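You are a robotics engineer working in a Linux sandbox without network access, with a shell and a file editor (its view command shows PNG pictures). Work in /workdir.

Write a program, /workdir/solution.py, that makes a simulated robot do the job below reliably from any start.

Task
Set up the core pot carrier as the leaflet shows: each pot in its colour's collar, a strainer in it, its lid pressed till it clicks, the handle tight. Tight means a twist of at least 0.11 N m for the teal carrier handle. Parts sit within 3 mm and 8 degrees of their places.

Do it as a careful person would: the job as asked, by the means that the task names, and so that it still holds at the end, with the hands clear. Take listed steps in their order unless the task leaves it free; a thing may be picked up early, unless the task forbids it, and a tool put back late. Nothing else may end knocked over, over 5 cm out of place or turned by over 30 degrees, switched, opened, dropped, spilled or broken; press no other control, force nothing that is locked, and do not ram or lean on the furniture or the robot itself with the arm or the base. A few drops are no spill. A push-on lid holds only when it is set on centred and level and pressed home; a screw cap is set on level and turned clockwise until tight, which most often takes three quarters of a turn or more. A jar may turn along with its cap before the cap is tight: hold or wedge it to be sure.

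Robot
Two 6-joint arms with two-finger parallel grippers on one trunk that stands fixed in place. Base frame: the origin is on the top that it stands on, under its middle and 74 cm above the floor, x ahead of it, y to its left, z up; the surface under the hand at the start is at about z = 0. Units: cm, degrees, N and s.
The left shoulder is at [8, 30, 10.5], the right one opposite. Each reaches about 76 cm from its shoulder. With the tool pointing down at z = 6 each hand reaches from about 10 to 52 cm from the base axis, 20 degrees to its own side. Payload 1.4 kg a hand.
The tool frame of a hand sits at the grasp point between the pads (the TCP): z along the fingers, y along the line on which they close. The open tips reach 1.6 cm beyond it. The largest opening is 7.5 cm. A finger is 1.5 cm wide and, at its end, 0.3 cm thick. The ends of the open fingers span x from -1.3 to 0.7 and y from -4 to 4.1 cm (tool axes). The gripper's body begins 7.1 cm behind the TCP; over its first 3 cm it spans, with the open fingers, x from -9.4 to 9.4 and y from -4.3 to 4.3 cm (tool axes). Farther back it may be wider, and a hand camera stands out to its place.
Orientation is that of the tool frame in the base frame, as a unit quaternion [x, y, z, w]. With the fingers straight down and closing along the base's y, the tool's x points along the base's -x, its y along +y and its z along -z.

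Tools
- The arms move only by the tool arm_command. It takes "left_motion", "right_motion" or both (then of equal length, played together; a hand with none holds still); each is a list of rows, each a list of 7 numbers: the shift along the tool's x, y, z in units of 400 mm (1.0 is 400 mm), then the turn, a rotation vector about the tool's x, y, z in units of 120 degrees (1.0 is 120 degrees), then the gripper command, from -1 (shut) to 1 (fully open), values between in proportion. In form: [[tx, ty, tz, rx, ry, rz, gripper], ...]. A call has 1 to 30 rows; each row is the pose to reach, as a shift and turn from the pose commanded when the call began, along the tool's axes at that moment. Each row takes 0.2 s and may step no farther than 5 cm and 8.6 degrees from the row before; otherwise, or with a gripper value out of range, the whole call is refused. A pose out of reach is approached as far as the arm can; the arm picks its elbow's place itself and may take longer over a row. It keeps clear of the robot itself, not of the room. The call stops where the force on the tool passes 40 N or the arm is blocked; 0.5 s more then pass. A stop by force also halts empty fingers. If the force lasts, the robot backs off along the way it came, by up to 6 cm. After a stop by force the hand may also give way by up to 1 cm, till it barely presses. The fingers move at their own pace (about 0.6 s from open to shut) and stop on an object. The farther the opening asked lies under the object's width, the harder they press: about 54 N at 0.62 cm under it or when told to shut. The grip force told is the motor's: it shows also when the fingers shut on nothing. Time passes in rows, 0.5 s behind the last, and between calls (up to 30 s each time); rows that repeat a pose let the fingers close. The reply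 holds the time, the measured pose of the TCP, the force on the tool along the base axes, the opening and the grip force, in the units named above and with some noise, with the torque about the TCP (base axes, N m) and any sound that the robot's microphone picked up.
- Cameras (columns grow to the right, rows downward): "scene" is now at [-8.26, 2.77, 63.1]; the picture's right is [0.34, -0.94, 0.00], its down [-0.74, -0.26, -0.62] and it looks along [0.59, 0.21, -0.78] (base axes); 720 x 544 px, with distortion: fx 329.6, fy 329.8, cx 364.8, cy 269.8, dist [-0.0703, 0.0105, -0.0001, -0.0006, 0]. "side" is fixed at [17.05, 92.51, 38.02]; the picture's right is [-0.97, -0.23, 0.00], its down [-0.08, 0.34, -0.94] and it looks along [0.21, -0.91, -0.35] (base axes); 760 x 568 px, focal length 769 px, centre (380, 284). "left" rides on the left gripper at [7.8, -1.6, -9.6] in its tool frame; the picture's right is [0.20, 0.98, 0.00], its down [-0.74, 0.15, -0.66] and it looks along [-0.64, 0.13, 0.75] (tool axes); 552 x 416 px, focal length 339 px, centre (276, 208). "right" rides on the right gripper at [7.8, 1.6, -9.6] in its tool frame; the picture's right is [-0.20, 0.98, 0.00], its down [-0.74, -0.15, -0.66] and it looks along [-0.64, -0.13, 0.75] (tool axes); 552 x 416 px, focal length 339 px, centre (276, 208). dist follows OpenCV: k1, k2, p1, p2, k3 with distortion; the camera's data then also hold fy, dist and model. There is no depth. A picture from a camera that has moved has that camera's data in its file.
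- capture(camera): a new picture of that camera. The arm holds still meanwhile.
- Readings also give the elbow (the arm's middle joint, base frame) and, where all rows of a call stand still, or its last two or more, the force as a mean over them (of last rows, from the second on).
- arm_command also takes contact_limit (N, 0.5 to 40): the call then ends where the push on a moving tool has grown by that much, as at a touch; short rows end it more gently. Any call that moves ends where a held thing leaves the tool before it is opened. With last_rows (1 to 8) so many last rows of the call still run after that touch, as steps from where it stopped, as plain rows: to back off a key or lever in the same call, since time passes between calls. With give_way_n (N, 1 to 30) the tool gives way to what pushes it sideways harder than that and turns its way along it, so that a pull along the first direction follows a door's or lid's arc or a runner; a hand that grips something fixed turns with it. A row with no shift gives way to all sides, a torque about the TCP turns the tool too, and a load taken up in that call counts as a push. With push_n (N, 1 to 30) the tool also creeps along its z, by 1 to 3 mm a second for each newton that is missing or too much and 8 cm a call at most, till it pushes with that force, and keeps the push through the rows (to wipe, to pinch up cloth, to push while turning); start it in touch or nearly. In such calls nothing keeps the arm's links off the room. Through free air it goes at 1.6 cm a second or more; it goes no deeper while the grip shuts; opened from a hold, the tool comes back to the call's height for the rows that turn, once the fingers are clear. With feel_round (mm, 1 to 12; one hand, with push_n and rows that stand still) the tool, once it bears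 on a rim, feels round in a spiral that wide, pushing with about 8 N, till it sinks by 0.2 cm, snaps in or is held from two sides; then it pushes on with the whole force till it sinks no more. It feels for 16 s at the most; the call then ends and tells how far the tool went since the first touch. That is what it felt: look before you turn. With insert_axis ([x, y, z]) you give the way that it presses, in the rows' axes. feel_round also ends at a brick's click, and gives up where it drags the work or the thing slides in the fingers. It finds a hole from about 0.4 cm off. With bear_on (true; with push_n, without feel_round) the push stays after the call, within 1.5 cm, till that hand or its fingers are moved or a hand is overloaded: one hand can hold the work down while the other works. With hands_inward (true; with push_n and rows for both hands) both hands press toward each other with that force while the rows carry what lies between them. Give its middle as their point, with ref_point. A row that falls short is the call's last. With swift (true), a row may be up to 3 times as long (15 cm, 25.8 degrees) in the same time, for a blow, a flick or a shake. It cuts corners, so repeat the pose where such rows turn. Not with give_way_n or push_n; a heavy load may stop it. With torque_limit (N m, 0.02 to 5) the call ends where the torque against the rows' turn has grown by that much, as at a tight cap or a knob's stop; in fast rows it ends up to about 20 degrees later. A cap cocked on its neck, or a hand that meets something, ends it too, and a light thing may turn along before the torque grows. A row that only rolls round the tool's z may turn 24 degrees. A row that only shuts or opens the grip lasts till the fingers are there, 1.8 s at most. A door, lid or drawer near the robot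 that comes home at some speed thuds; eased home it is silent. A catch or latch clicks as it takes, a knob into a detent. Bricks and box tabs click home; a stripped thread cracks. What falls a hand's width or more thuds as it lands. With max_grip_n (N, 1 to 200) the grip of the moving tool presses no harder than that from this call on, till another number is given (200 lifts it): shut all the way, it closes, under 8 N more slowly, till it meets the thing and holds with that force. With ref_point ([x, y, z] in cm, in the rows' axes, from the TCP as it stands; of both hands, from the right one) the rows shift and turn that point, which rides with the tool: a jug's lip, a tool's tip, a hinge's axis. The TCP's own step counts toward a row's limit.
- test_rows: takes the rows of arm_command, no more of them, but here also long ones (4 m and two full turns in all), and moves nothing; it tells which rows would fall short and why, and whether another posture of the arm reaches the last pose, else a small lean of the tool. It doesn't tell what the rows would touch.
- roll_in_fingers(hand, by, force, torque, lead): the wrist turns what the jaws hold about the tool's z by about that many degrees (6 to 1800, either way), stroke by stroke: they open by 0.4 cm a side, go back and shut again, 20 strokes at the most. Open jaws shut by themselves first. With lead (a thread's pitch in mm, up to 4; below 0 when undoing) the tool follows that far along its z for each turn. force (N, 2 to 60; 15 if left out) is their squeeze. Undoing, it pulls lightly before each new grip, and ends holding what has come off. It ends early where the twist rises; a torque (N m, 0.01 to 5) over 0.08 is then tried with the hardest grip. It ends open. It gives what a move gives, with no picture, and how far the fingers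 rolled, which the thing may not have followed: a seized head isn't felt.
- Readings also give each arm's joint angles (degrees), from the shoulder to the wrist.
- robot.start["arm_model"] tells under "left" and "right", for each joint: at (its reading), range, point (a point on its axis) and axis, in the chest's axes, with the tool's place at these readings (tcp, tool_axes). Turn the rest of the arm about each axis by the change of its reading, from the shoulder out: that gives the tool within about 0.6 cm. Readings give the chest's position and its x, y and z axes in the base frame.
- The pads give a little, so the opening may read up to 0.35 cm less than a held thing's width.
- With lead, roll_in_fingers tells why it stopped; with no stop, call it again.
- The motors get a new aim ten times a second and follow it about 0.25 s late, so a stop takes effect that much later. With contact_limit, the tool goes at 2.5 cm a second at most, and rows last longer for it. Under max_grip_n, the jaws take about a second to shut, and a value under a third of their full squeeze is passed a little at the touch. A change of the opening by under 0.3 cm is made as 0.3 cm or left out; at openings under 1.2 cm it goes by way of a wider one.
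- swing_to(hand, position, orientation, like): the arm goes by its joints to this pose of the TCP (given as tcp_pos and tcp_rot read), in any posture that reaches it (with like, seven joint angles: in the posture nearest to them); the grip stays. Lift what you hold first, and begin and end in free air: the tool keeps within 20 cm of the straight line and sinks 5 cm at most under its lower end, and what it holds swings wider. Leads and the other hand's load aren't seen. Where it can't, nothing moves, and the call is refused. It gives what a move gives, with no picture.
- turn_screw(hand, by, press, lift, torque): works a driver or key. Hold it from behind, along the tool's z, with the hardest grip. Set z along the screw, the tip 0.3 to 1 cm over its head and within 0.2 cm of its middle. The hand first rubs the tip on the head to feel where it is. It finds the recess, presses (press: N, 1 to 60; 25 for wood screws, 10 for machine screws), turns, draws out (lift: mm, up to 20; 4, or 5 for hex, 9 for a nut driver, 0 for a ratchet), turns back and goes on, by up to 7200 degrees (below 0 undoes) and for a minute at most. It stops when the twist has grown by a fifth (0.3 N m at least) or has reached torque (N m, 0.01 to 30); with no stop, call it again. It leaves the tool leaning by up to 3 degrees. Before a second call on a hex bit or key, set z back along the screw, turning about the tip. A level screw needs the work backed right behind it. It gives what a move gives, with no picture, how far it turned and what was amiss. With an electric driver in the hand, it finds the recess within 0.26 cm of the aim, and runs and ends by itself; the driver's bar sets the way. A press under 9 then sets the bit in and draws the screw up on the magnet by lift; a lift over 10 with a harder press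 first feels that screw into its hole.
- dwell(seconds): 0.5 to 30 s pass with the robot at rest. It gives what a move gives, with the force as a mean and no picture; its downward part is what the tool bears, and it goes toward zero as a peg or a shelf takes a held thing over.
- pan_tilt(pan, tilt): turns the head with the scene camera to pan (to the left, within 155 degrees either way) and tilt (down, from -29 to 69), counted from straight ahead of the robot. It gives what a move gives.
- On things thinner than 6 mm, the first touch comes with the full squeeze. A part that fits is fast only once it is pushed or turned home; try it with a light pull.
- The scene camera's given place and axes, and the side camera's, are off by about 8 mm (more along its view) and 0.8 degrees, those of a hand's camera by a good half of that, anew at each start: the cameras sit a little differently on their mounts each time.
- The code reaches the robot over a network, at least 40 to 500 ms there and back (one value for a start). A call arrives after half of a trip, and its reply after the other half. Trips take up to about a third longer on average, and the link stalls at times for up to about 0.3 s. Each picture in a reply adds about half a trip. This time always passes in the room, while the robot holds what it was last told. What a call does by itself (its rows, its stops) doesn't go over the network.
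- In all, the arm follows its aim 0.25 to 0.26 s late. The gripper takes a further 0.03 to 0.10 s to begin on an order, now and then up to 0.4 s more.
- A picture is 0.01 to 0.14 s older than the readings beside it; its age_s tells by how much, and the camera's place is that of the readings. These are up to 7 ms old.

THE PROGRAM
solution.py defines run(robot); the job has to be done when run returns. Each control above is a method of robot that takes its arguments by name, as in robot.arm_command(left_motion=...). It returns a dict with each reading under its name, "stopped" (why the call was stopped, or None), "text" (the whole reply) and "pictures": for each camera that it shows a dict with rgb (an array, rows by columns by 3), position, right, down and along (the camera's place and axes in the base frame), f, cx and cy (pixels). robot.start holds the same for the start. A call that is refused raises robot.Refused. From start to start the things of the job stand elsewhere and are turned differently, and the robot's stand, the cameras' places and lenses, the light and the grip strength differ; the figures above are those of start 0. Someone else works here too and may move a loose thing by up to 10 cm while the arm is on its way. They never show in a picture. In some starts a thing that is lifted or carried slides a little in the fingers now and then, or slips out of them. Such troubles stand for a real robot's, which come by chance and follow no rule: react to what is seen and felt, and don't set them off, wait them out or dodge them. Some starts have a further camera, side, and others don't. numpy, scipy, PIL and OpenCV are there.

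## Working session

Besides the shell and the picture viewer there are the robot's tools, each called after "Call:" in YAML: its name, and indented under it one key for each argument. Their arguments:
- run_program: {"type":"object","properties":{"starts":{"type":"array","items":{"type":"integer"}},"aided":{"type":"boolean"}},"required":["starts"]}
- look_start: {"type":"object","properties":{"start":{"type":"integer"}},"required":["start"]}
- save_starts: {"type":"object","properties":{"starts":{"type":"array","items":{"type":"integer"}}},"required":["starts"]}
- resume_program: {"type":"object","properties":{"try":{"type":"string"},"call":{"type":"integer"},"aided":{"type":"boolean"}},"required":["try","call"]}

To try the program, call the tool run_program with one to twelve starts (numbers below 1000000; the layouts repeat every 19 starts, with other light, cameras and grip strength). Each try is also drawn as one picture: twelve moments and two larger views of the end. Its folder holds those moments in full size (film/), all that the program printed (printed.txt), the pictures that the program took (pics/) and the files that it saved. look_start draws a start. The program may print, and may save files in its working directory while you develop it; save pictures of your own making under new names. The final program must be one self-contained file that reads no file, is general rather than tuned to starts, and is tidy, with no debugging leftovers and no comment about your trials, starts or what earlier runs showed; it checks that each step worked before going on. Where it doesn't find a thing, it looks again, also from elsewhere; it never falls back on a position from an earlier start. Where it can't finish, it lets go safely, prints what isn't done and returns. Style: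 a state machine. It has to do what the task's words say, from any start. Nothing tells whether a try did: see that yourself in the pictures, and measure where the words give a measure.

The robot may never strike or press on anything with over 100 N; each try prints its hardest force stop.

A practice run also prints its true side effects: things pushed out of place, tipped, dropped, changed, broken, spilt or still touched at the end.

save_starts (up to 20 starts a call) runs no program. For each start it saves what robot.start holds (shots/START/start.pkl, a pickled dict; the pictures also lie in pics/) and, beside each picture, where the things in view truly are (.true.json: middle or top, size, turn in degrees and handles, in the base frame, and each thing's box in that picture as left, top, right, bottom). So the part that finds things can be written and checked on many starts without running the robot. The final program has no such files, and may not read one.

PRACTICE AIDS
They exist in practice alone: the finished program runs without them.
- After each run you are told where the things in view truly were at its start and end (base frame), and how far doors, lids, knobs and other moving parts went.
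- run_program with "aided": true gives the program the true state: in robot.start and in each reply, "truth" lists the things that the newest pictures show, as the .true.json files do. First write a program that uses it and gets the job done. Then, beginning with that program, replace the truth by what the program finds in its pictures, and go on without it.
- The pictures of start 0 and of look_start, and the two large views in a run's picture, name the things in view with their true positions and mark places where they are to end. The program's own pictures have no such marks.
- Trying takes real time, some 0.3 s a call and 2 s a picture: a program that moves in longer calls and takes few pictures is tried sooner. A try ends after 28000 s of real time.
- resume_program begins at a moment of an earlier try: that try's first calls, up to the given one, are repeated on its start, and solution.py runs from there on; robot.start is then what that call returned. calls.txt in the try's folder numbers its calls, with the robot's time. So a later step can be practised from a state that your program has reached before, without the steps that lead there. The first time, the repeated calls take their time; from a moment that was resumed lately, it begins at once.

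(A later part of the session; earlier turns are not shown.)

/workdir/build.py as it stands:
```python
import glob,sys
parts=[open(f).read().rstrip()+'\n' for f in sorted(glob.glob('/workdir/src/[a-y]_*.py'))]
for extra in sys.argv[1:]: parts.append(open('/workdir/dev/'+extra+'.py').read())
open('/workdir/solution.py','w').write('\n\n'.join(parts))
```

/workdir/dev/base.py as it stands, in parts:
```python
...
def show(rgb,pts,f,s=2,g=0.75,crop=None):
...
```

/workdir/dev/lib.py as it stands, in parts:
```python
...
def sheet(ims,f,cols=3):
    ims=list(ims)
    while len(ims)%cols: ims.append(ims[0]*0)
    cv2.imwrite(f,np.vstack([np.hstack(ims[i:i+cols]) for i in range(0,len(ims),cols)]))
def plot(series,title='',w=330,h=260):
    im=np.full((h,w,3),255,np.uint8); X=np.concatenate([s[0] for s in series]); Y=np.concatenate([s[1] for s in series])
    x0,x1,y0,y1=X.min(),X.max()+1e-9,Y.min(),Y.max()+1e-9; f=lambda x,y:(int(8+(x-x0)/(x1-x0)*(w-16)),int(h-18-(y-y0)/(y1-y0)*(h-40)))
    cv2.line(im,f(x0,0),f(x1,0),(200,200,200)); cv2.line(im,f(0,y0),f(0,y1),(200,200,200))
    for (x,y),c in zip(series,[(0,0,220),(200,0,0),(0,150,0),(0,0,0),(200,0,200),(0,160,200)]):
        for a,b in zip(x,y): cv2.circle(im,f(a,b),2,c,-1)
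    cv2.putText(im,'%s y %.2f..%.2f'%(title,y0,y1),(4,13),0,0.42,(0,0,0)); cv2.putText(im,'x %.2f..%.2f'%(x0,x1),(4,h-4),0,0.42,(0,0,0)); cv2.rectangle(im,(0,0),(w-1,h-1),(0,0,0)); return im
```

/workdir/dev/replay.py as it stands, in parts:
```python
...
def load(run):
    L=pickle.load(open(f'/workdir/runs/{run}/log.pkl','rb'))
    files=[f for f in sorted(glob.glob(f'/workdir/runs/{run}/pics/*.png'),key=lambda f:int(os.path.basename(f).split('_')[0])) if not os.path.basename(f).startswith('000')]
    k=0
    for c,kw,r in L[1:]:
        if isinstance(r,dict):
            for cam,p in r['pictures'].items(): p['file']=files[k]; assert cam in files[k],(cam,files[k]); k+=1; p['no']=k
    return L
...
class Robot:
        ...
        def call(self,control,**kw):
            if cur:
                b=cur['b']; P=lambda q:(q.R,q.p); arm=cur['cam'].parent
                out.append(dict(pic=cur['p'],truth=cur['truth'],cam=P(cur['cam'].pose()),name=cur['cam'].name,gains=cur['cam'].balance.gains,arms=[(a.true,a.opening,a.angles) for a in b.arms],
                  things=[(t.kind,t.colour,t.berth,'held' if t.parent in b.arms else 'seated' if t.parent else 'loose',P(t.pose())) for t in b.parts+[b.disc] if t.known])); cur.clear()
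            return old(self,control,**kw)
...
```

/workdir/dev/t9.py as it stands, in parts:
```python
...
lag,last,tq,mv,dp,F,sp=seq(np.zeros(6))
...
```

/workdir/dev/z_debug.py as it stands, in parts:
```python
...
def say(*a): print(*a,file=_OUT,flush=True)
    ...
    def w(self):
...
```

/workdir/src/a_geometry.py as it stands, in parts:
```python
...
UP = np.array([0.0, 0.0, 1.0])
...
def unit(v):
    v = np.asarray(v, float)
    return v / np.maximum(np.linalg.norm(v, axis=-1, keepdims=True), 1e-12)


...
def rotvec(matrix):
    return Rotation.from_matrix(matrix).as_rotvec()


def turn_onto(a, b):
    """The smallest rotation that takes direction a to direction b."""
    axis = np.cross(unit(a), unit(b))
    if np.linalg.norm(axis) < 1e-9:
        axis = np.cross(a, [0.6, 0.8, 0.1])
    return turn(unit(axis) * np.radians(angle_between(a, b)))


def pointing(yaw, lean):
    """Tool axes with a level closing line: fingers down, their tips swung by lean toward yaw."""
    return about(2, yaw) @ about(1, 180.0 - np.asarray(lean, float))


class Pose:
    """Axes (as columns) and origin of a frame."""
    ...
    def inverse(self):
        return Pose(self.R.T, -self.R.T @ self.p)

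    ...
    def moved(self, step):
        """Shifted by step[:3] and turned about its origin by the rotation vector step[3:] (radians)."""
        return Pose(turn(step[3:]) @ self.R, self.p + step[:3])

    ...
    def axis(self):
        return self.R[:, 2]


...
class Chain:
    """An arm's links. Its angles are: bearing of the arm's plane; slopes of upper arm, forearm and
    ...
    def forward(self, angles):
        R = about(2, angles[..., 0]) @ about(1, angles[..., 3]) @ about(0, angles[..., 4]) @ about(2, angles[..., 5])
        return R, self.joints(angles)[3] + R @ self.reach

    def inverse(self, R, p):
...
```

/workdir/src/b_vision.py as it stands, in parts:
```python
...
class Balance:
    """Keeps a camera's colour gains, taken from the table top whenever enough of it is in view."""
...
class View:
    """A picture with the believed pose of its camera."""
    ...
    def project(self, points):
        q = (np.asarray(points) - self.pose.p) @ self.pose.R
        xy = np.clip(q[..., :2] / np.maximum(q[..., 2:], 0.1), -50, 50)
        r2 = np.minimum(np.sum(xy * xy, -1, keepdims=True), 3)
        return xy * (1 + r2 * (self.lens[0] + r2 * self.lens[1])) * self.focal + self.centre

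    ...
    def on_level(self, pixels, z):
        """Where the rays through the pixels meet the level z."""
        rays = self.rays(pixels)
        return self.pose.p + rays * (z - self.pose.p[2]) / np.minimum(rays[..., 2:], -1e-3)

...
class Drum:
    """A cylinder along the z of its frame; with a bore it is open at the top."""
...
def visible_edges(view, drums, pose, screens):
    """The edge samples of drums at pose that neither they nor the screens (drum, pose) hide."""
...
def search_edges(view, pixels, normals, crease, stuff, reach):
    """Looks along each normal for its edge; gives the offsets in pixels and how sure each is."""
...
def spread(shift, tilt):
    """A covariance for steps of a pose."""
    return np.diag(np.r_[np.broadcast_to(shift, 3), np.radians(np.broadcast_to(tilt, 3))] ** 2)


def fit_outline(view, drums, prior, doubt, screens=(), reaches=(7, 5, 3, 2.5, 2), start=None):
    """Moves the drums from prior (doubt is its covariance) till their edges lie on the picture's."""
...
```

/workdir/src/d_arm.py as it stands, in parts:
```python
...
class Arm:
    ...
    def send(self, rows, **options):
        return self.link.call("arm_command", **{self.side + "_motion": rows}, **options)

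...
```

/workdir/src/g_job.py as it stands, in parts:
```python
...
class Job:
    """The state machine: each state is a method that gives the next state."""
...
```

View /workdir/tmp/a.png

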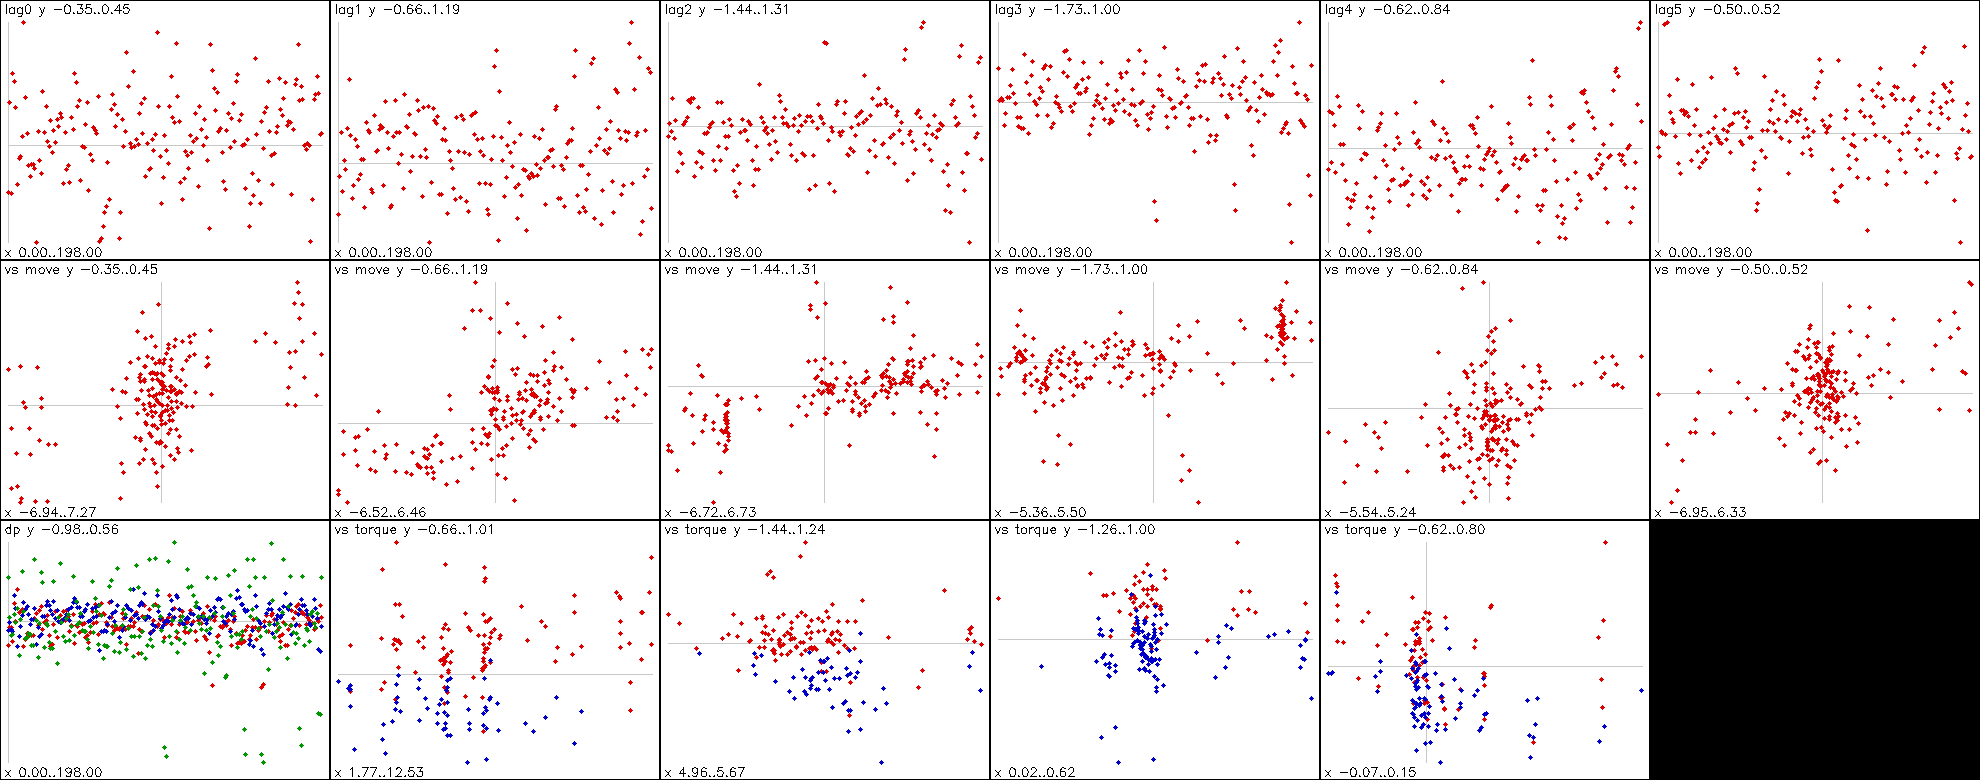

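```bash
cd /workdir && cat > dev/p2.py <<'EOF'
def run(robot):
    try:
        job=Job(robot); arm=job.arms[1]; ch=arm.chain; cmd=[arm.read]; rng=np.random.default_rng(1); out=[]
        def J2A(q): a=np.array(q,float); a[...,1:4]=np.cumsum(a[...,1:4],-1); return a
        def A2J(a): q=a.copy(); q[...,2:4]-=a[...,1:3]; return q
        def go(Q,tag):
            R,p=ch.forward(J2A(Q)); c=cmd[0]
            rows=np.c_[(p-c.p)@c.R/40,np.degrees(rotvec(c.R.T@R))/120,np.ones(len(p))]
            r=arm.send(rows.tolist()); cmd[0]=Pose(R[-1],p[-1]); out.append((tag,np.array(Q),A2J(arm.angles),r['time_s'],arm.force))
        def dwell(s):
            r=job.link.call('dwell',seconds=s); out.append(('dwell',out[-1][1][-1:],A2J(arm.angles),r['time_s'],arm.force))
        q0=A2J(arm.angles); q=A2J(ch.inverse(pointing(0,12),arm.chain.base+np.array([30,0,14.])))
        go(np.linspace(q0,q,9)[1:],'go'); dwell(1); q1=q.copy()
        for k in range(36):
            q=q+0.12*(1 if (k+6)%24<12 else -1); go([q,q],'ramp')
        for k in range(40):
            q=q+rng.normal(size=6)*rng.choice([0.15,0.4,1.0])-0.15*(q-q1); go([q,q],'rand')
        for k in range(8):
            t=q1+rng.normal(size=6)*2.5; go(np.linspace(q,t,4)[1:],'big'); q=t; dwell(0.5); dwell(2)
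        for amps in ((0.9,-0.6,0.3,0),(0.8,-0.65,0.5,-0.35,0.2,0),(0.6,0.6,-0.4,-0.4,0.2,0.2,0)):
            for k in range(8):
                q=q1+rng.normal(size=6)*1.0; go([q+a for a in amps],'dith%d'%len(amps))
        _pk.dump(out,open('fr.pkl','wb'))
    except BaseException:
        say(_tb.format_exc()); print(_tb.format_exc()[-300:])
EOF
python build.py z_debug p2
```

```text
(no output)
```

Call:
run_program:
  starts: [1,2,3,4]
  aided: true

```text
start 1: the program ran to its end; ended at 168 s after 126 calls; force stops 0; side effects: none; picture: runs/010_start1/film.png
truly, at the start (base frame, cm): carrier disc middle [30.6, -17.3, 1.1], turned -90.0 degrees; red core pot middle [37.8, -41.0, 1.9], turned -90.0 degrees; white core strainer middle [44.5, -41.0, 2.2], turned -90.0 degrees; orange core pot middle [37.7, 16.4, 1.9], turned -84.0 degrees; white core strainer middle [44.4, 17.2, 2.2], turned -84.0 degrees; yellow core pot middle [39.2, 2.9, 1.9], turned -84.0 degrees; white core strainer middle [45.9, 3.6, 2.2], turned -84.0 degrees; green core pot middle [37.8, -47.8, 1.9], turned -90.0 degrees; white core strainer middle [44.5, -47.8, 2.2], turned -90.0 degrees; blue core pot middle [37.8, -34.2, 1.9], turned -90.0 degrees; white core strainer middle [44.5, -34.2, 2.2], turned -90.0 degrees; purple core pot middle [38.5, 9.7, 1.9], turned -84.0 degrees; white core strainer middle [45.1, 10.4, 2.2], turned -84.0 degrees; pale blue pot lid middle [31.1, -41.0, 1.3], turned -90.0 degrees; pale blue pot lid middle [31.1, 15.7, 1.3], turned -84.0 degrees; pale blue pot lid middle [32.6, 2.2, 1.3], turned -84.0 degrees
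truly, at the end (base frame, cm): carrier disc middle [30.6, -17.3, 1.1], turned -90.0 degrees; red core pot middle [37.8, -41.0, 1.9], turned -90.0 degrees; white core strainer middle [44.5, -41.0, 2.2], turned -90.0 degrees; orange core pot middle [37.7, 16.4, 1.9], turned -84.0 degrees; white core strainer middle [44.4, 17.2, 2.2], turned -84.0 degrees; yellow core pot middle [39.2, 2.9, 1.9], turned -84.0 degrees; white core strainer middle [45.9, 3.6, 2.2], turned -84.0 degrees; green core pot middle [37.8, -47.8, 1.9], turned -90.0 degrees; white core strainer middle [44.5, -47.8, 2.2], turned -90.0 degrees; blue core pot middle [37.8, -34.2, 1.9], turned -90.0 degrees; white core strainer middle [44.5, -34.2, 2.2], turned -90.0 degrees; purple core pot middle [38.5, 9.7, 1.9], turned -84.0 degrees; white core strainer middle [45.1, 10.4, 2.2], turned -84.0 degrees; pale blue pot lid middle [31.1, -41.0, 1.3], turned -90.0 degrees; pale blue pot lid middle [31.1, 15.7, 1.3], turned -84.0 degrees; pale blue pot lid middle [32.6, 2.2, 1.3], turned -84.0 degrees

start 2: the program ran to its end; ended at 157 s after 126 calls; force stops 0; side effects: none; picture: runs/010_start2/film.png
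truly, at the start (base frame, cm): carrier disc middle [33.1, -7.2, 1.1], turned 42.0 degrees; red core pot middle [55.7, -23.5, 1.9], turned -45.0 degrees; white core strainer middle [60.5, -18.7, 2.2], turned -45.0 degrees; orange core pot middle [17.1, 18.4, 1.9], turned -45.0 degrees; white core strainer middle [21.8, 23.2, 2.2], turned -45.0 degrees; yellow core pot middle [26.7, 8.8, 1.9], turned -45.0 degrees; white core strainer middle [31.4, 13.5, 2.2], turned -45.0 degrees; green core pot middle [60.5, -28.3, 1.9], turned -45.0 degrees; white core strainer middle [65.3, -23.5, 2.2], turned -45.0 degrees; blue core pot middle [50.9, -18.7, 1.9], turned -45.0 degrees; white core strainer middle [55.6, -13.9, 2.2], turned -45.0 degrees; purple core pot middle [21.9, 13.6, 1.9], turned -45.0 degrees; white core strainer middle [26.6, 18.3, 2.2], turned -45.0 degrees; pale blue pot lid middle [51.0, -28.2, 1.3], turned -45.0 degrees; pale blue pot lid middle [12.3, 13.7, 1.3], turned -45.0 degrees; pale blue pot lid middle [22.0, 4.1, 1.3], turned -45.0 degrees
truly, at the end (base frame, cm): carrier disc middle [33.1, -7.2, 1.1], turned 42.0 degrees; red core pot middle [55.7, -23.5, 1.9], turned -45.0 degrees; white core strainer middle [60.5, -18.7, 2.2], turned -45.0 degrees; orange core pot middle [17.1, 18.4, 1.9], turned -45.0 degrees; white core strainer middle [21.8, 23.2, 2.2], turned -45.0 degrees; yellow core pot middle [26.7, 8.8, 1.9], turned -45.0 degrees; white core strainer middle [31.4, 13.5, 2.2], turned -45.0 degrees; green core pot middle [60.5, -28.3, 1.9], turned -45.0 degrees; white core strainer middle [65.3, -23.5, 2.2], turned -45.0 degrees; blue core pot middle [50.9, -18.7, 1.9], turned -45.0 degrees; white core strainer middle [55.6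, -13.9, 2.2], turned -45.0 degrees; purple core pot middle [21.9, 13.6, 1.9], turned -45.0 degrees; white core strainer middle [26.6, 18.3, 2.2], turned -45.0 degrees; pale blue pot lid middle [51.0, -28.2, 1.3], turned -45.0 degrees; pale blue pot lid middle [12.3, 13.7, 1.3], turned -45.0 degrees; pale blue pot lid middle [22.0, 4.1, 1.3], turned -45.0 degrees

start 3: the program ran to its end; ended at 175 s after 126 calls; force stops 0; side effects: none; picture: runs/010_start3/film.png
truly, at the start (base frame, cm): carrier disc middle [30.4, -16.5, 1.1], turned 25.0 degrees; red core pot middle [37.8, -41.0, 1.9], turned -90.0 degrees; white core strainer middle [44.5, -41.0, 2.2], turned -90.0 degrees; orange core pot middle [36.4, 15.7, 1.9], turned -86.0 degrees; white core strainer middle [43.1, 16.2, 2.2], turned -86.0 degrees; yellow core pot middle [37.5, 2.1, 1.9], turned -86.0 degrees; white core strainer middle [44.1, 2.7, 2.2], turned -86.0 degrees; green core pot middle [37.8, -47.8, 1.9], turned -90.0 degrees; white core strainer middle [44.5, -47.8, 2.2], turned -90.0 degrees; blue core pot middle [37.8, -34.2, 1.9], turned -90.0 degrees; white core strainer middle [44.5, -34.2, 2.2], turned -90.0 degrees; purple core pot middle [36.9, 8.9, 1.9], turned -86.0 degrees; white core strainer middle [43.6, 9.4, 2.2], turned -86.0 degrees; pale blue pot lid middle [31.1, -41.0, 1.3], turned -90.0 degrees; pale blue pot lid middle [29.7, 15.2, 1.3], turned -86.0 degrees; pale blue pot lid middle [30.8, 1.6, 1.3], turned -86.0 degrees
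truly, at the end (base frame, cm): carrier disc middle [30.4, -16.5, 1.1], turned 25.0 degrees; red core pot middle [37.8, -41.0, 1.9], turned -90.0 degrees; white core strainer middle [44.5, -41.0, 2.2], turned -90.0 degrees; orange core pot middle [36.4, 15.7, 1.9], turned -86.0 degrees; white core strainer middle [43.1, 16.2, 2.2], turned -86.0 degrees; yellow core pot middle [37.5, 2.1, 1.9], turned -86.0 degrees; white core strainer middle [44.1, 2.7, 2.2], turned -86.0 degrees; green core pot middle [37.8, -47.8, 1.9], turned -90.0 degrees; white core strainer middle [44.5, -47.8, 2.2], turned -90.0 degrees; blue core pot middle [38.5, -37.1, 1.9], turned -89.0 degrees; white core strainer middle [44.5, -34.2, 2.2], turned -90.0 degrees; purple core pot middle [36.9, 8.9, 1.9], turned -86.0 degrees; white core strainer middle [43.6, 9.4, 2.2], turned -86.0 degrees; pale blue pot lid middle [31.1, -41.0, 1.3], turned -90.0 degrees; pale blue pot lid middle [29.7, 15.2, 1.3], turned -86.0 degrees; pale blue pot lid middle [30.8, 1.6, 1.3], turned -86.0 degrees

start 4: the program ran to its end; ended at 0 s after 1 calls; force stops 0; side effects: none; picture: runs/010_start4/film.png
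truly, at the start (base frame, cm): carrier disc middle [27.3, -19.8, 1.1], turned -73.0 degrees; red core pot middle [32.8, -46.0, 1.9], turned -90.0 degrees; white core strainer middle [39.5, -46.0, 2.2], turned -90.0 degrees; orange core pot middle [32.8, 10.6, 1.9], turned -93.0 degrees; white core strainer middle [39.5, 10.2, 2.2], turned -93.0 degrees; yellow core pot middle [32.1, -3.0, 1.9], turned -93.0 degrees; white core strainer middle [38.8, -3.4, 2.2], turned -93.0 degrees; green core pot middle [32.8, -52.8, 1.9], turned -90.0 degrees; white core strainer middle [39.5, -52.8, 2.2], turned -90.0 degrees; blue core pot middle [32.8, -39.2, 1.9], turned -90.0 degrees; white core strainer middle [39.5, -39.2, 2.2], turned -90.0 degrees; purple core pot middle [32.4, 3.8, 1.9], turned -93.0 degrees; white core strainer middle [39.1, 3.4, 2.2], turned -93.0 degrees; pale blue pot lid middle [26.1, -46.0, 1.3], turned -90.0 degrees; pale blue pot lid middle [26.1, 10.9, 1.3], turned -93.0 degrees; pale blue pot lid middle [25.4, -2.7, 1.3], turned -93.0 degrees
truly, at the end (base frame, cm): carrier disc middle [27.3, -19.8, 1.1], turned -73.0 degrees; red core pot middle [32.8, -46.0, 1.9], turned -90.0 degrees; white core strainer middle [39.5, -46.0, 2.2], turned -90.0 degrees; orange core pot middle [32.8, 10.6, 1.9], turned -93.0 degrees; white core strainer middle [39.5, 10.2, 2.2], turned -93.0 degrees; yellow core pot middle [32.1, -3.0, 1.9], turned -93.0 degrees; white core strainer middle [38.8, -3.4, 2.2], turned -93.0 degrees; green core pot middle [32.8, -52.8, 1.9], turned -90.0 degrees; white core strainer middle [39.5, -52.8, 2.2], turned -90.0 degrees; blue core pot middle [32.8, -39.2, 1.9], turned -90.0 degrees; white core strainer middle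 [39.5, -39.2, 2.2], turned -90.0 degrees; purple core pot middle [32.4, 3.8, 1.9], turned -93.0 degrees; white core strainer middle [39.1, 3.4, 2.2], turned -93.0 degrees; pale blue pot lid middle [26.1, -46.0, 1.3], turned -90.0 degrees; pale blue pot lid middle [26.1, 10.9, 1.3], turned -93.0 degrees; pale blue pot lid middle [25.4, -2.7, 1.3], turned -93.0 degrees
ply = getattr(self.robot, control)(**arguments)
           ~~~~~~~~~~~~^^
Refused: row 1 steps farther than a row can; nothing moved
```

```bash
cd /workdir && cat > dev/t10.py <<'EOF'
import sys; sys.path.insert(0,'/workdir/dev')
from lib import *
ims=[]
for s in (1,2,3):
    o=pickle.load(open(f'/workdir/runs/010_start{s}/fr.pkl','rb'))
    tag=np.array([x[0] for x in o]); C=np.array([x[1][-1] for x in o]); M=np.array([x[2] for x in o]); lag=C-M
    m=tag=='ramp'; ims+=[plot([(C[m,j]-C[1,j],M[m,j]-C[1,j]),(C[m,j]-C[1,j],C[m,j]-C[1,j])],'s%d j%d'%(s,j)) for j in range(6)]
    print('start',s,'dt',np.diff([x[3] for x in o])[5:9])
    for t in ('rand','big','dith4','dith6','dith7'): print('  ',t,'mean',lag[tag==t].mean(0).round(2),'sd',lag[tag==t].std(0).round(2))
    k=np.flatnonzero(tag=='big'); sg=np.sign(C[k]-C[k-1]); w=abs(C[k]-C[k-1])>1
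    for d in range(3): print('   big+%d'%d,((lag[k+d]*sg*w).sum(0)/w.sum(0)).round(2))
sheet(ims,'/workdir/tmp/a.png',6)
EOF
python dev/t10.py
```

```text
start 1 dt [1.1 1.  1.1 1. ]
   rand mean [ 0.01  0.03 -0.15  0.07 -0.01 -0.06] sd [0.15 0.21 0.23 0.24 0.23 0.19]
   big mean [ 0.15 -0.09 -0.12  0.02 -0.06 -0.05] sd [0.11 0.3  0.25 0.22 0.32 0.22]
   dith4 mean [-0.01  0.04 -0.23  0.01 -0.18 -0.11] sd [0.09 0.11 0.13 0.1  0.13 0.11]
   dith6 mean [-0.06  0.03 -0.24  0.03 -0.2  -0.1 ] sd [0.07 0.06 0.11 0.11 0.07 0.1 ]
   dith7 mean [ 0.07  0.04 -0.23  0.05 -0.11 -0.04] sd [0.11 0.13 0.14 0.15 0.07 0.06]
   big+0 [0.15 0.28 0.22 0.2  0.32 0.23]
   big+1 [0.14 0.28 0.25 0.2  0.39 0.28]
   big+2 [0.13 0.28 0.22 0.2  0.39 0.27]
start 2 dt [1.  1.  1.  0.9]
   rand mean [ 0.01 -0.03 -0.14 -0.    0.04 -0.04] sd [0.17 0.18 0.2  0.19 0.22 0.19]
   big mean [ 0.02  0.04 -0.24  0.05 -0.05 -0.02] sd [0.14 0.28 0.27 0.17 0.33 0.23]
   dith4 mean [ 0.04  0.06 -0.16 -0.06 -0.04 -0.  ] sd [0.12 0.1  0.19 0.17 0.09 0.13]
   dith6 mean [ 0.01  0.03 -0.14 -0.08 -0.08 -0.  ] sd [0.13 0.11 0.17 0.05 0.1  0.18]
   dith7 mean [ 0.03  0.06 -0.24  0.02 -0.06 -0.04] sd [0.15 0.12 0.19 0.14 0.13 0.17]
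   big+0 [0.13 0.27 0.24 0.18 0.34 0.25]
   big+1 [0.13 0.33 0.3  0.21 0.34 0.23]
   big+2 [0.13 0.32 0.3  0.2  0.32 0.23]
start 3 dt [1.2 1.1 1.1 1.1]
   rand mean [ 0.03 -0.08 -0.05 -0.01  0.02 -0.04] sd [0.12 0.2  0.2  0.21 0.18 0.18]
   big mean [ 0.09 -0.09 -0.16  0.13 -0.13  0.05] sd [0.18 0.31 0.22 0.27 0.21 0.21]
   dith4 mean [-0.   -0.03 -0.17  0.02 -0.12 -0.05] sd [0.15 0.13 0.18 0.14 0.17 0.17]
   dith6 mean [-0.   -0.03 -0.03 -0.08 -0.06  0.03] sd [0.12 0.15 0.12 0.17 0.08 0.16]
   dith7 mean [ 0.04  0.07 -0.19 -0.   -0.07  0.06] sd [0.1  0.11 0.1  0.14 0.13 0.09]
   big+0 [0.16 0.32 0.21 0.3  0.23 0.23]
   big+1 [0.14 0.3  0.19 0.29 0.25 0.22]
   big+2 [0.13 0.3  0.18 0.3  0.23 0.21]
```

View /workdir/tmp/a.png

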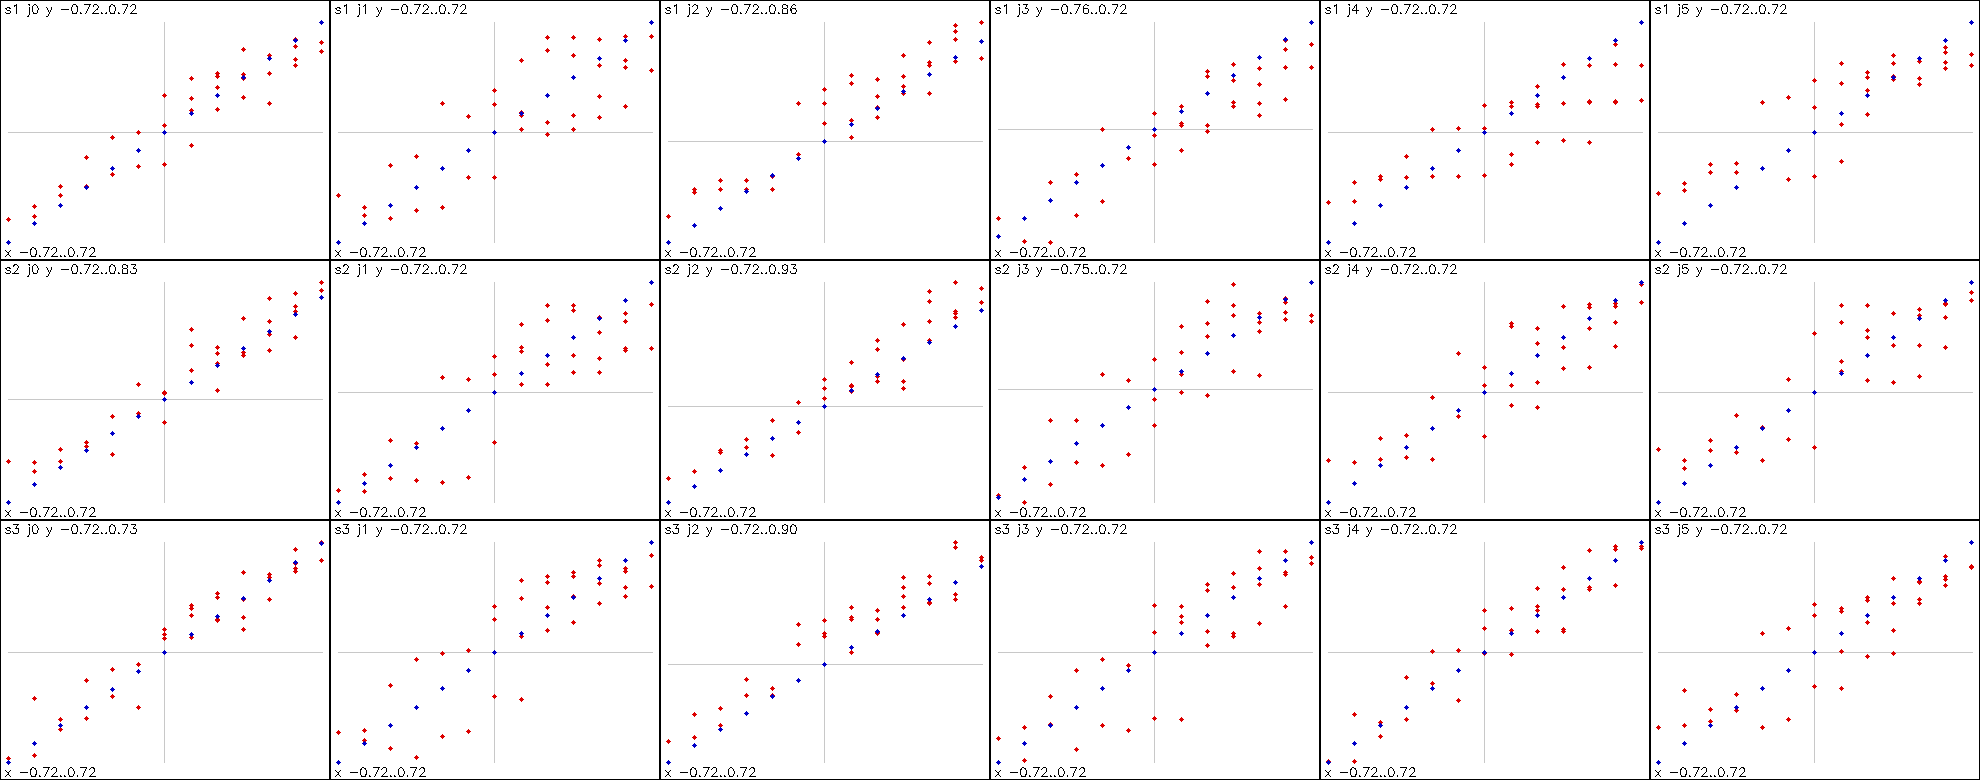

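```bash
cd /workdir && cat > dev/t10.py <<'EOF'
import sys; sys.path.insert(0,'/workdir/dev')
from lib import *
st=pickle.load(open('/workdir/shots/1/start.pkl','rb')); ch=Chain(st['arm_model']['right'],np.array(st['chest position']))
def J2A(q): a=np.array(q,float); a[...,1:4]=np.cumsum(a[...,1:4],-1); return a
ims=[]
for s in (1,2,3):
    o=pickle.load(open(f'/workdir/runs/010_start{s}/fr.pkl','rb'))
    tag=np.array([x[0] for x in o]); C=np.array([x[1][-1] for x in o]); M=np.array([x[2] for x in o]); lag=C-M
    m=tag=='ramp'; n=np.arange(m.sum()); ims+=[plot([(n,M[m,j]-C[1,j]),(n,C[m,j]-C[1,j])],'s%d j%d'%(s,j)) for j in range(6)]
    dp=ch.forward(J2A(C))[1]-ch.forward(J2A(M))[1]
    for t in ('ramp','rand','big','dith4','dith6','dith7'): print(s,t,'dp mean',dp[tag==t].mean(0).round(2),'sd',dp[tag==t].std(0).round(3))
    k=np.flatnonzero(tag=='big'); print((M[k+1]-M[k]).round(2)[:4]); print((M[k+2]-M[k+1]).round(2)[:4])
sheet(ims,'/workdir/tmp/a.png',6)
EOF
python dev/t10.py
```

```text
1 ramp dp mean [ 0.   -0.03  0.05] sd [0.085 0.04  0.155]
1 rand dp mean [0.03 0.   0.06] sd [0.092 0.083 0.14 ]
1 big dp mean [0.04 0.09 0.1 ] sd [0.128 0.149 0.12 ]
1 dith4 dp mean [0.09 0.04 0.08] sd [0.037 0.064 0.043]
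1 dith6 dp mean [0.09 0.02 0.09] sd [0.03  0.051 0.037]
1 dith7 dp mean [0.07 0.06 0.08] sd [0.031 0.053 0.024]
[[-0.02 -0.02  0.05 -0.03 -0.01 -0.02]
 [-0.03  0.11 -0.14  0.15 -0.02 -0.14]
 [-0.    0.11 -0.13  0.14 -0.11  0.01]
 [-0.04  0.    0.02 -0.02 -0.01 -0.04]]
[[ 0.    0.02 -0.05  0.03  0.    0.  ]
 [ 0.02 -0.    0.02 -0.02  0.    0.02]
 [-0.02  0.   -0.   -0.   -0.   -0.02]
 [ 0.02 -0.    0.   -0.    0.    0.02]]
2 ramp dp mean [ 0.04 -0.03  0.02] sd [0.066 0.037 0.112]
2 rand dp mean [ 0.05 -0.01  0.07] sd [0.083 0.097 0.124]
2 big dp mean [0.08 0.02 0.09] sd [0.114 0.138 0.09 ]
2 dith4 dp mean [0.09 0.03 0.05] sd [0.037 0.052 0.054]
2 dith6 dp mean [0.09 0.03 0.05] sd [0.068 0.06  0.085]
2 dith7 dp mean [0.09 0.03 0.07] sd [0.062 0.067 0.067]
[[-0.01  0.   -0.03  0.02  0.02  0.11]
 [ 0.07  0.12 -0.11  0.11  0.02  0.07]
 [ 0.04 -0.13  0.11 -0.1   0.11  0.03]
 [-0.03  0.1  -0.08  0.11 -0.   -0.04]]
[[-0.02  0.   -0.    0.   -0.01 -0.02]
 [ 0.01  0.   -0.    0.   -0.01 -0.1 ]
 [ 0.    0.    0.    0.    0.    0.  ]
 [-0.   -0.02  0.02 -0.   -0.   -0.  ]]
3 ramp dp mean [ 0.04 -0.    0.06] sd [0.08  0.046 0.108]
3 rand dp mean [0.02 0.01 0.06] sd [0.093 0.069 0.131]
3 big dp mean [0.01 0.09 0.12] sd [0.157 0.145 0.127]
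3 dith4 dp mean [0.06 0.03 0.09] sd [0.056 0.051 0.025]
3 dith6 dp mean [0.05 0.02 0.03] sd [0.051 0.058 0.048]
3 dith7 dp mean [0.08 0.05 0.05] sd [0.061 0.031 0.054]
[[-0.05 -0.03 -0.05 -0.04 -0.02 -0.05]
 [ 0.04 -0.04  0.05 -0.    0.01  0.04]
 [ 0.03 -0.    0.03 -0.02  0.    0.03]
 [-0.02 -0.06  0.05  0.02 -0.   -0.02]]
[[-0.02  0.02 -0.03  0.   -0.01 -0.02]
 [ 0.    0.   -0.02  0.02  0.    0.  ]
 [ 0.    0.    0.    0.    0.    0.  ]
 [ 0.    0.    0.    0.    0.    0.  ]]
```

View /workdir/tmp/a.png

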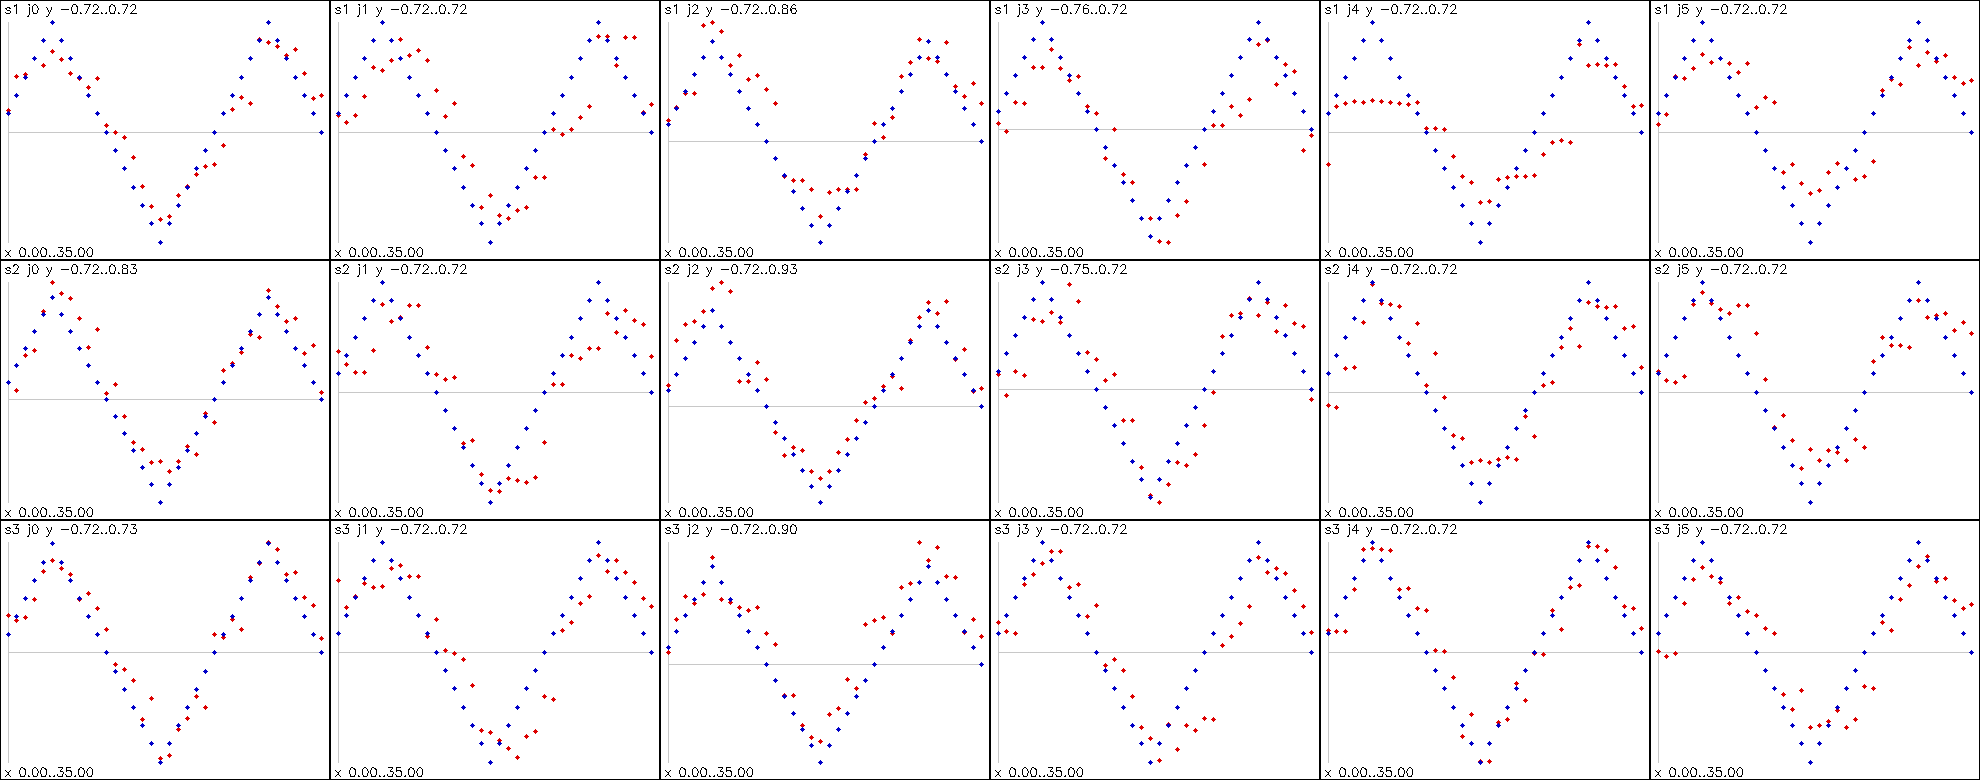

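```bash
cd /workdir && cat >> dev/t9.py <<'EOF'
free=abs(F[:,2])<4; print(run,side,len(lag),'dp mean',dp[free].mean(0).round(2),'sd',dp[free].std(0).round(2),'lag mean',lag[free].mean(0).round(2),'band',[(lag[abs(last[:,j])>1,j]-lag[free,j].mean()).dot(np.sign(last[abs(last[:,j])>1,j])).round(2)/max(1,(abs(last[:,j])>1).sum()) for j in range(6)])
EOF
sed -i 's/\.round(2)\/max(1,(abs(last\[:,j\])>1).sum()) for j in range(6)\])/\/max(1,(abs(last[:,j])>1).sum()) for j in range(6)]*np.ones(6))/' dev/t9.py
for a in "008_start0 left" "008_start0 right" "008_start1 left" "008_start1 right" "004_start13 right" "004_start6 left" "004_start8 right"; do python dev/t9.py $a 2>&1 | tail -1 | cut -c1-250; done
python - <<'EOF'
import cv2,numpy as np,glob
fs=sorted(glob.glob('/workdir/runs/009_start1/pics/*.png')); print([f.split('/')[-1] for f in fs][-8:])
ims=[cv2.imread(f) for f in fs if 'right' in f][-5:]+[cv2.imread([f for f in fs if 'right' in f][-8])]
im=np.vstack([np.hstack(ims[:3]),np.hstack(ims[3:])]); im=(255*(im/255.)**0.75).astype('uint8'); cv2.imwrite('/workdir/tmp/a.png',im)
EOF
```

```text
008_start0 left 116 dp mean [ 0.02 -0.03 -0.07] sd [0.09 0.09 0.24] lag mean [-0.03  0.11  0.   -0.13 -0.04 -0.  ] band [0.087 0.341 0.232 0.216 0.229 0.11 ]
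008_start0 right 40 dp mean [-0.03  0.04  0.07] sd [0.11 0.08 0.27] lag mean [ 0.08 -0.17  0.11 -0.15  0.04  0.04] band [0.18  0.231 0.145 0.126 0.301 0.191]
008_start1 left 42 dp mean [-0.   -0.01  0.03] sd [0.07 0.07 0.24] lag mean [ 0.01 -0.11  0.13 -0.15  0.05  0.07] band [0.097 0.321 0.301 0.302 0.212 0.218]
008_start1 right 199 dp mean [-0.02  0.04 -0.01] sd [0.09 0.09 0.24] lag mean [ 0.03  0.07 -0.08  0.04 -0.07  0.03] band [0.168 0.325 0.292 0.254 0.249 0.165]
IndexError: tuple index out of range
IndexError: tuple index out of range
IndexError: tuple index out of range
['526_right.png', '531_scene.png', '532_scene.png', '534_right.png', '536_right.png', '538_right.png', '540_right.png', '543_right.png']
```

View /workdir/tmp/a.png

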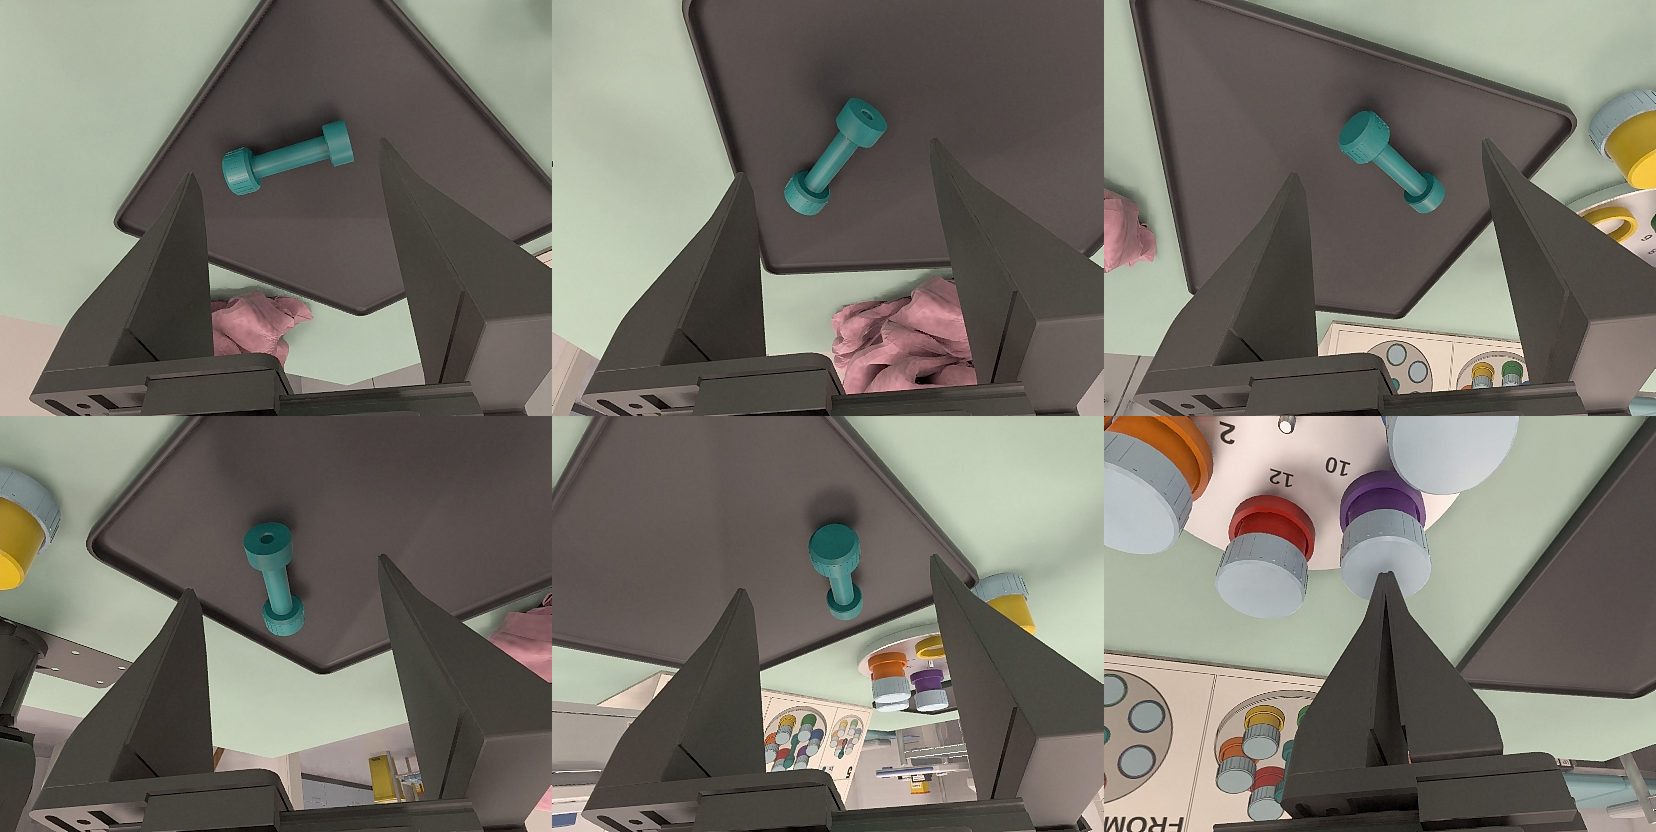

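```bash
cd /workdir && cat > dev/t11.py <<'EOF'
import sys; sys.path.insert(0,'/workdir/dev')
from lib import *
import glob,ast,re
from scipy.optimize import least_squares
L=pickle.load(open('/workdir/runs/009_start1/log.pkl','rb'))
pics=[r['pictures']['right'] for c,kw,r in L[1:] if c=='capture' and 'right' in r['pictures']][-5:]
fs=[f for f in sorted(glob.glob('/workdir/runs/009_start1/pics/*_right.png'))][-5:]
cams=[Pose(*ast.literal_eval('('+l.split(None,2)[2].replace(']] [',']],[')+')')) for l in open('/workdir/runs/009_start1/notes.txt') if l.startswith('CAM')]
V=[]
for p,f,c in zip(pics,fs,cams):
    class C: balance=Balance(); pose=staticmethod(lambda c=c:c)
    V.append(View(dict(p,rgb=cv2.imread(f)[...,::-1]),C))
foot=V[0].on_level([337,143],1.6); knob=V[0].on_level([241,170],1.7); ax=unit(knob-foot)
P0=Pose(turn_onto(UP,ax),foot-0.7*ax)
def drums(d): return [Drum('teal',d[0],0,d[1]),Drum('teal',d[2],d[1],d[3]),Drum('teal',d[4],d[3],d[5])]
d=np.array([1.15,1.4,0.65,6.2,1.35,7.9]); poses=[fit_outline(v,drums(d),P0,spread(0.5,5),reaches=(14,9,6,4,3,2)).pose for v in V]
for it in range(4):
    obs=[]
    for v,P in zip(V,poses):
        O=[]
        for k,dr in enumerate(drums(d)):
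            others=[(o,P) for j,o in enumerate(drums(d)) if j!=k]
            pts,px,n,cr,stf,w=visible_edges(v,[dr],P,others); off,sure=search_edges(v,px,n,cr,stf,3)
            O.append((k,unit(pts*(1,1,0)),(pts[:,2]-dr.low)/(dr.high-dr.low),px+off[:,None]*n,n,sure))
        obs.append(O)
    Pm=poses[0]
    def res(x):
        D=drums(x[:6]); out=[]; G=Pm.moved(x[6:12])
        for i,(v,O) in enumerate(zip(V,obs)):
            e=x[12+6*i:18+6*i]; P=G.moved(e); out+=[e[:3]/0.08,e[3:]/0.006]
            for k,dirs,sh,t,n,s in O:
                out.append(0.5*s*np.sum((v.project(P(dirs*D[k].radius+UP*(D[k].low+sh*(D[k].high-D[k].low))[:,None]))-t)*n,1))
        return np.concatenate(out+[x[9:12]@Pm.axis[:,None]*10])
    s=least_squares(res,np.r_[d,np.zeros(36)],loss='soft_l1',f_scale=0.5); d=s.x[:6]; G=Pm.moved(s.x[6:12]); poses=[G.moved(s.x[12+6*i:18+6*i]) for i in range(5)]
    print(d,G.p,G.axis,s.cost)
ims=[]
for v,P,f in zip(V,poses,fs):
    c=v.project(P((0,0,4))).astype(int); ft=fit_outline(v,drums(d),P,spread(0.05,0.5)); print(round(ft.support,2),ft.count)
    ims.append(show(cv2.imread(f)[...,::-1],[visible_edges(v,drums(d),P,())[1]],None,4,crop=(c[0]-80,c[1]-70,c[0]+80,c[1]+70)))
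sheet(ims,'/workdir/tmp/a.png',3)
EOF
python dev/t11.py
```

```text
[1.166 1.233 0.655 5.968 1.323 7.717] [ 28.076 -36.419   1.607] [-0.558 -0.829  0.039] 41.84978818823709
[1.18  1.184 0.656 5.924 1.323 7.686] [ 28.055 -36.454   1.604] [-0.558 -0.829  0.036] 38.0917309524888
[1.182 1.18  0.656 5.941 1.325 7.743] [ 28.048 -36.455   1.618] [-0.559 -0.828  0.037] 33.683426329037744
[1.181 1.182 0.656 5.951 1.324 7.752] [ 28.046 -36.457   1.617] [-0.559 -0.828  0.039] 32.31692503647133
0.7 194
0.63 191
0.63 191
0.58 206
0.64 190
```

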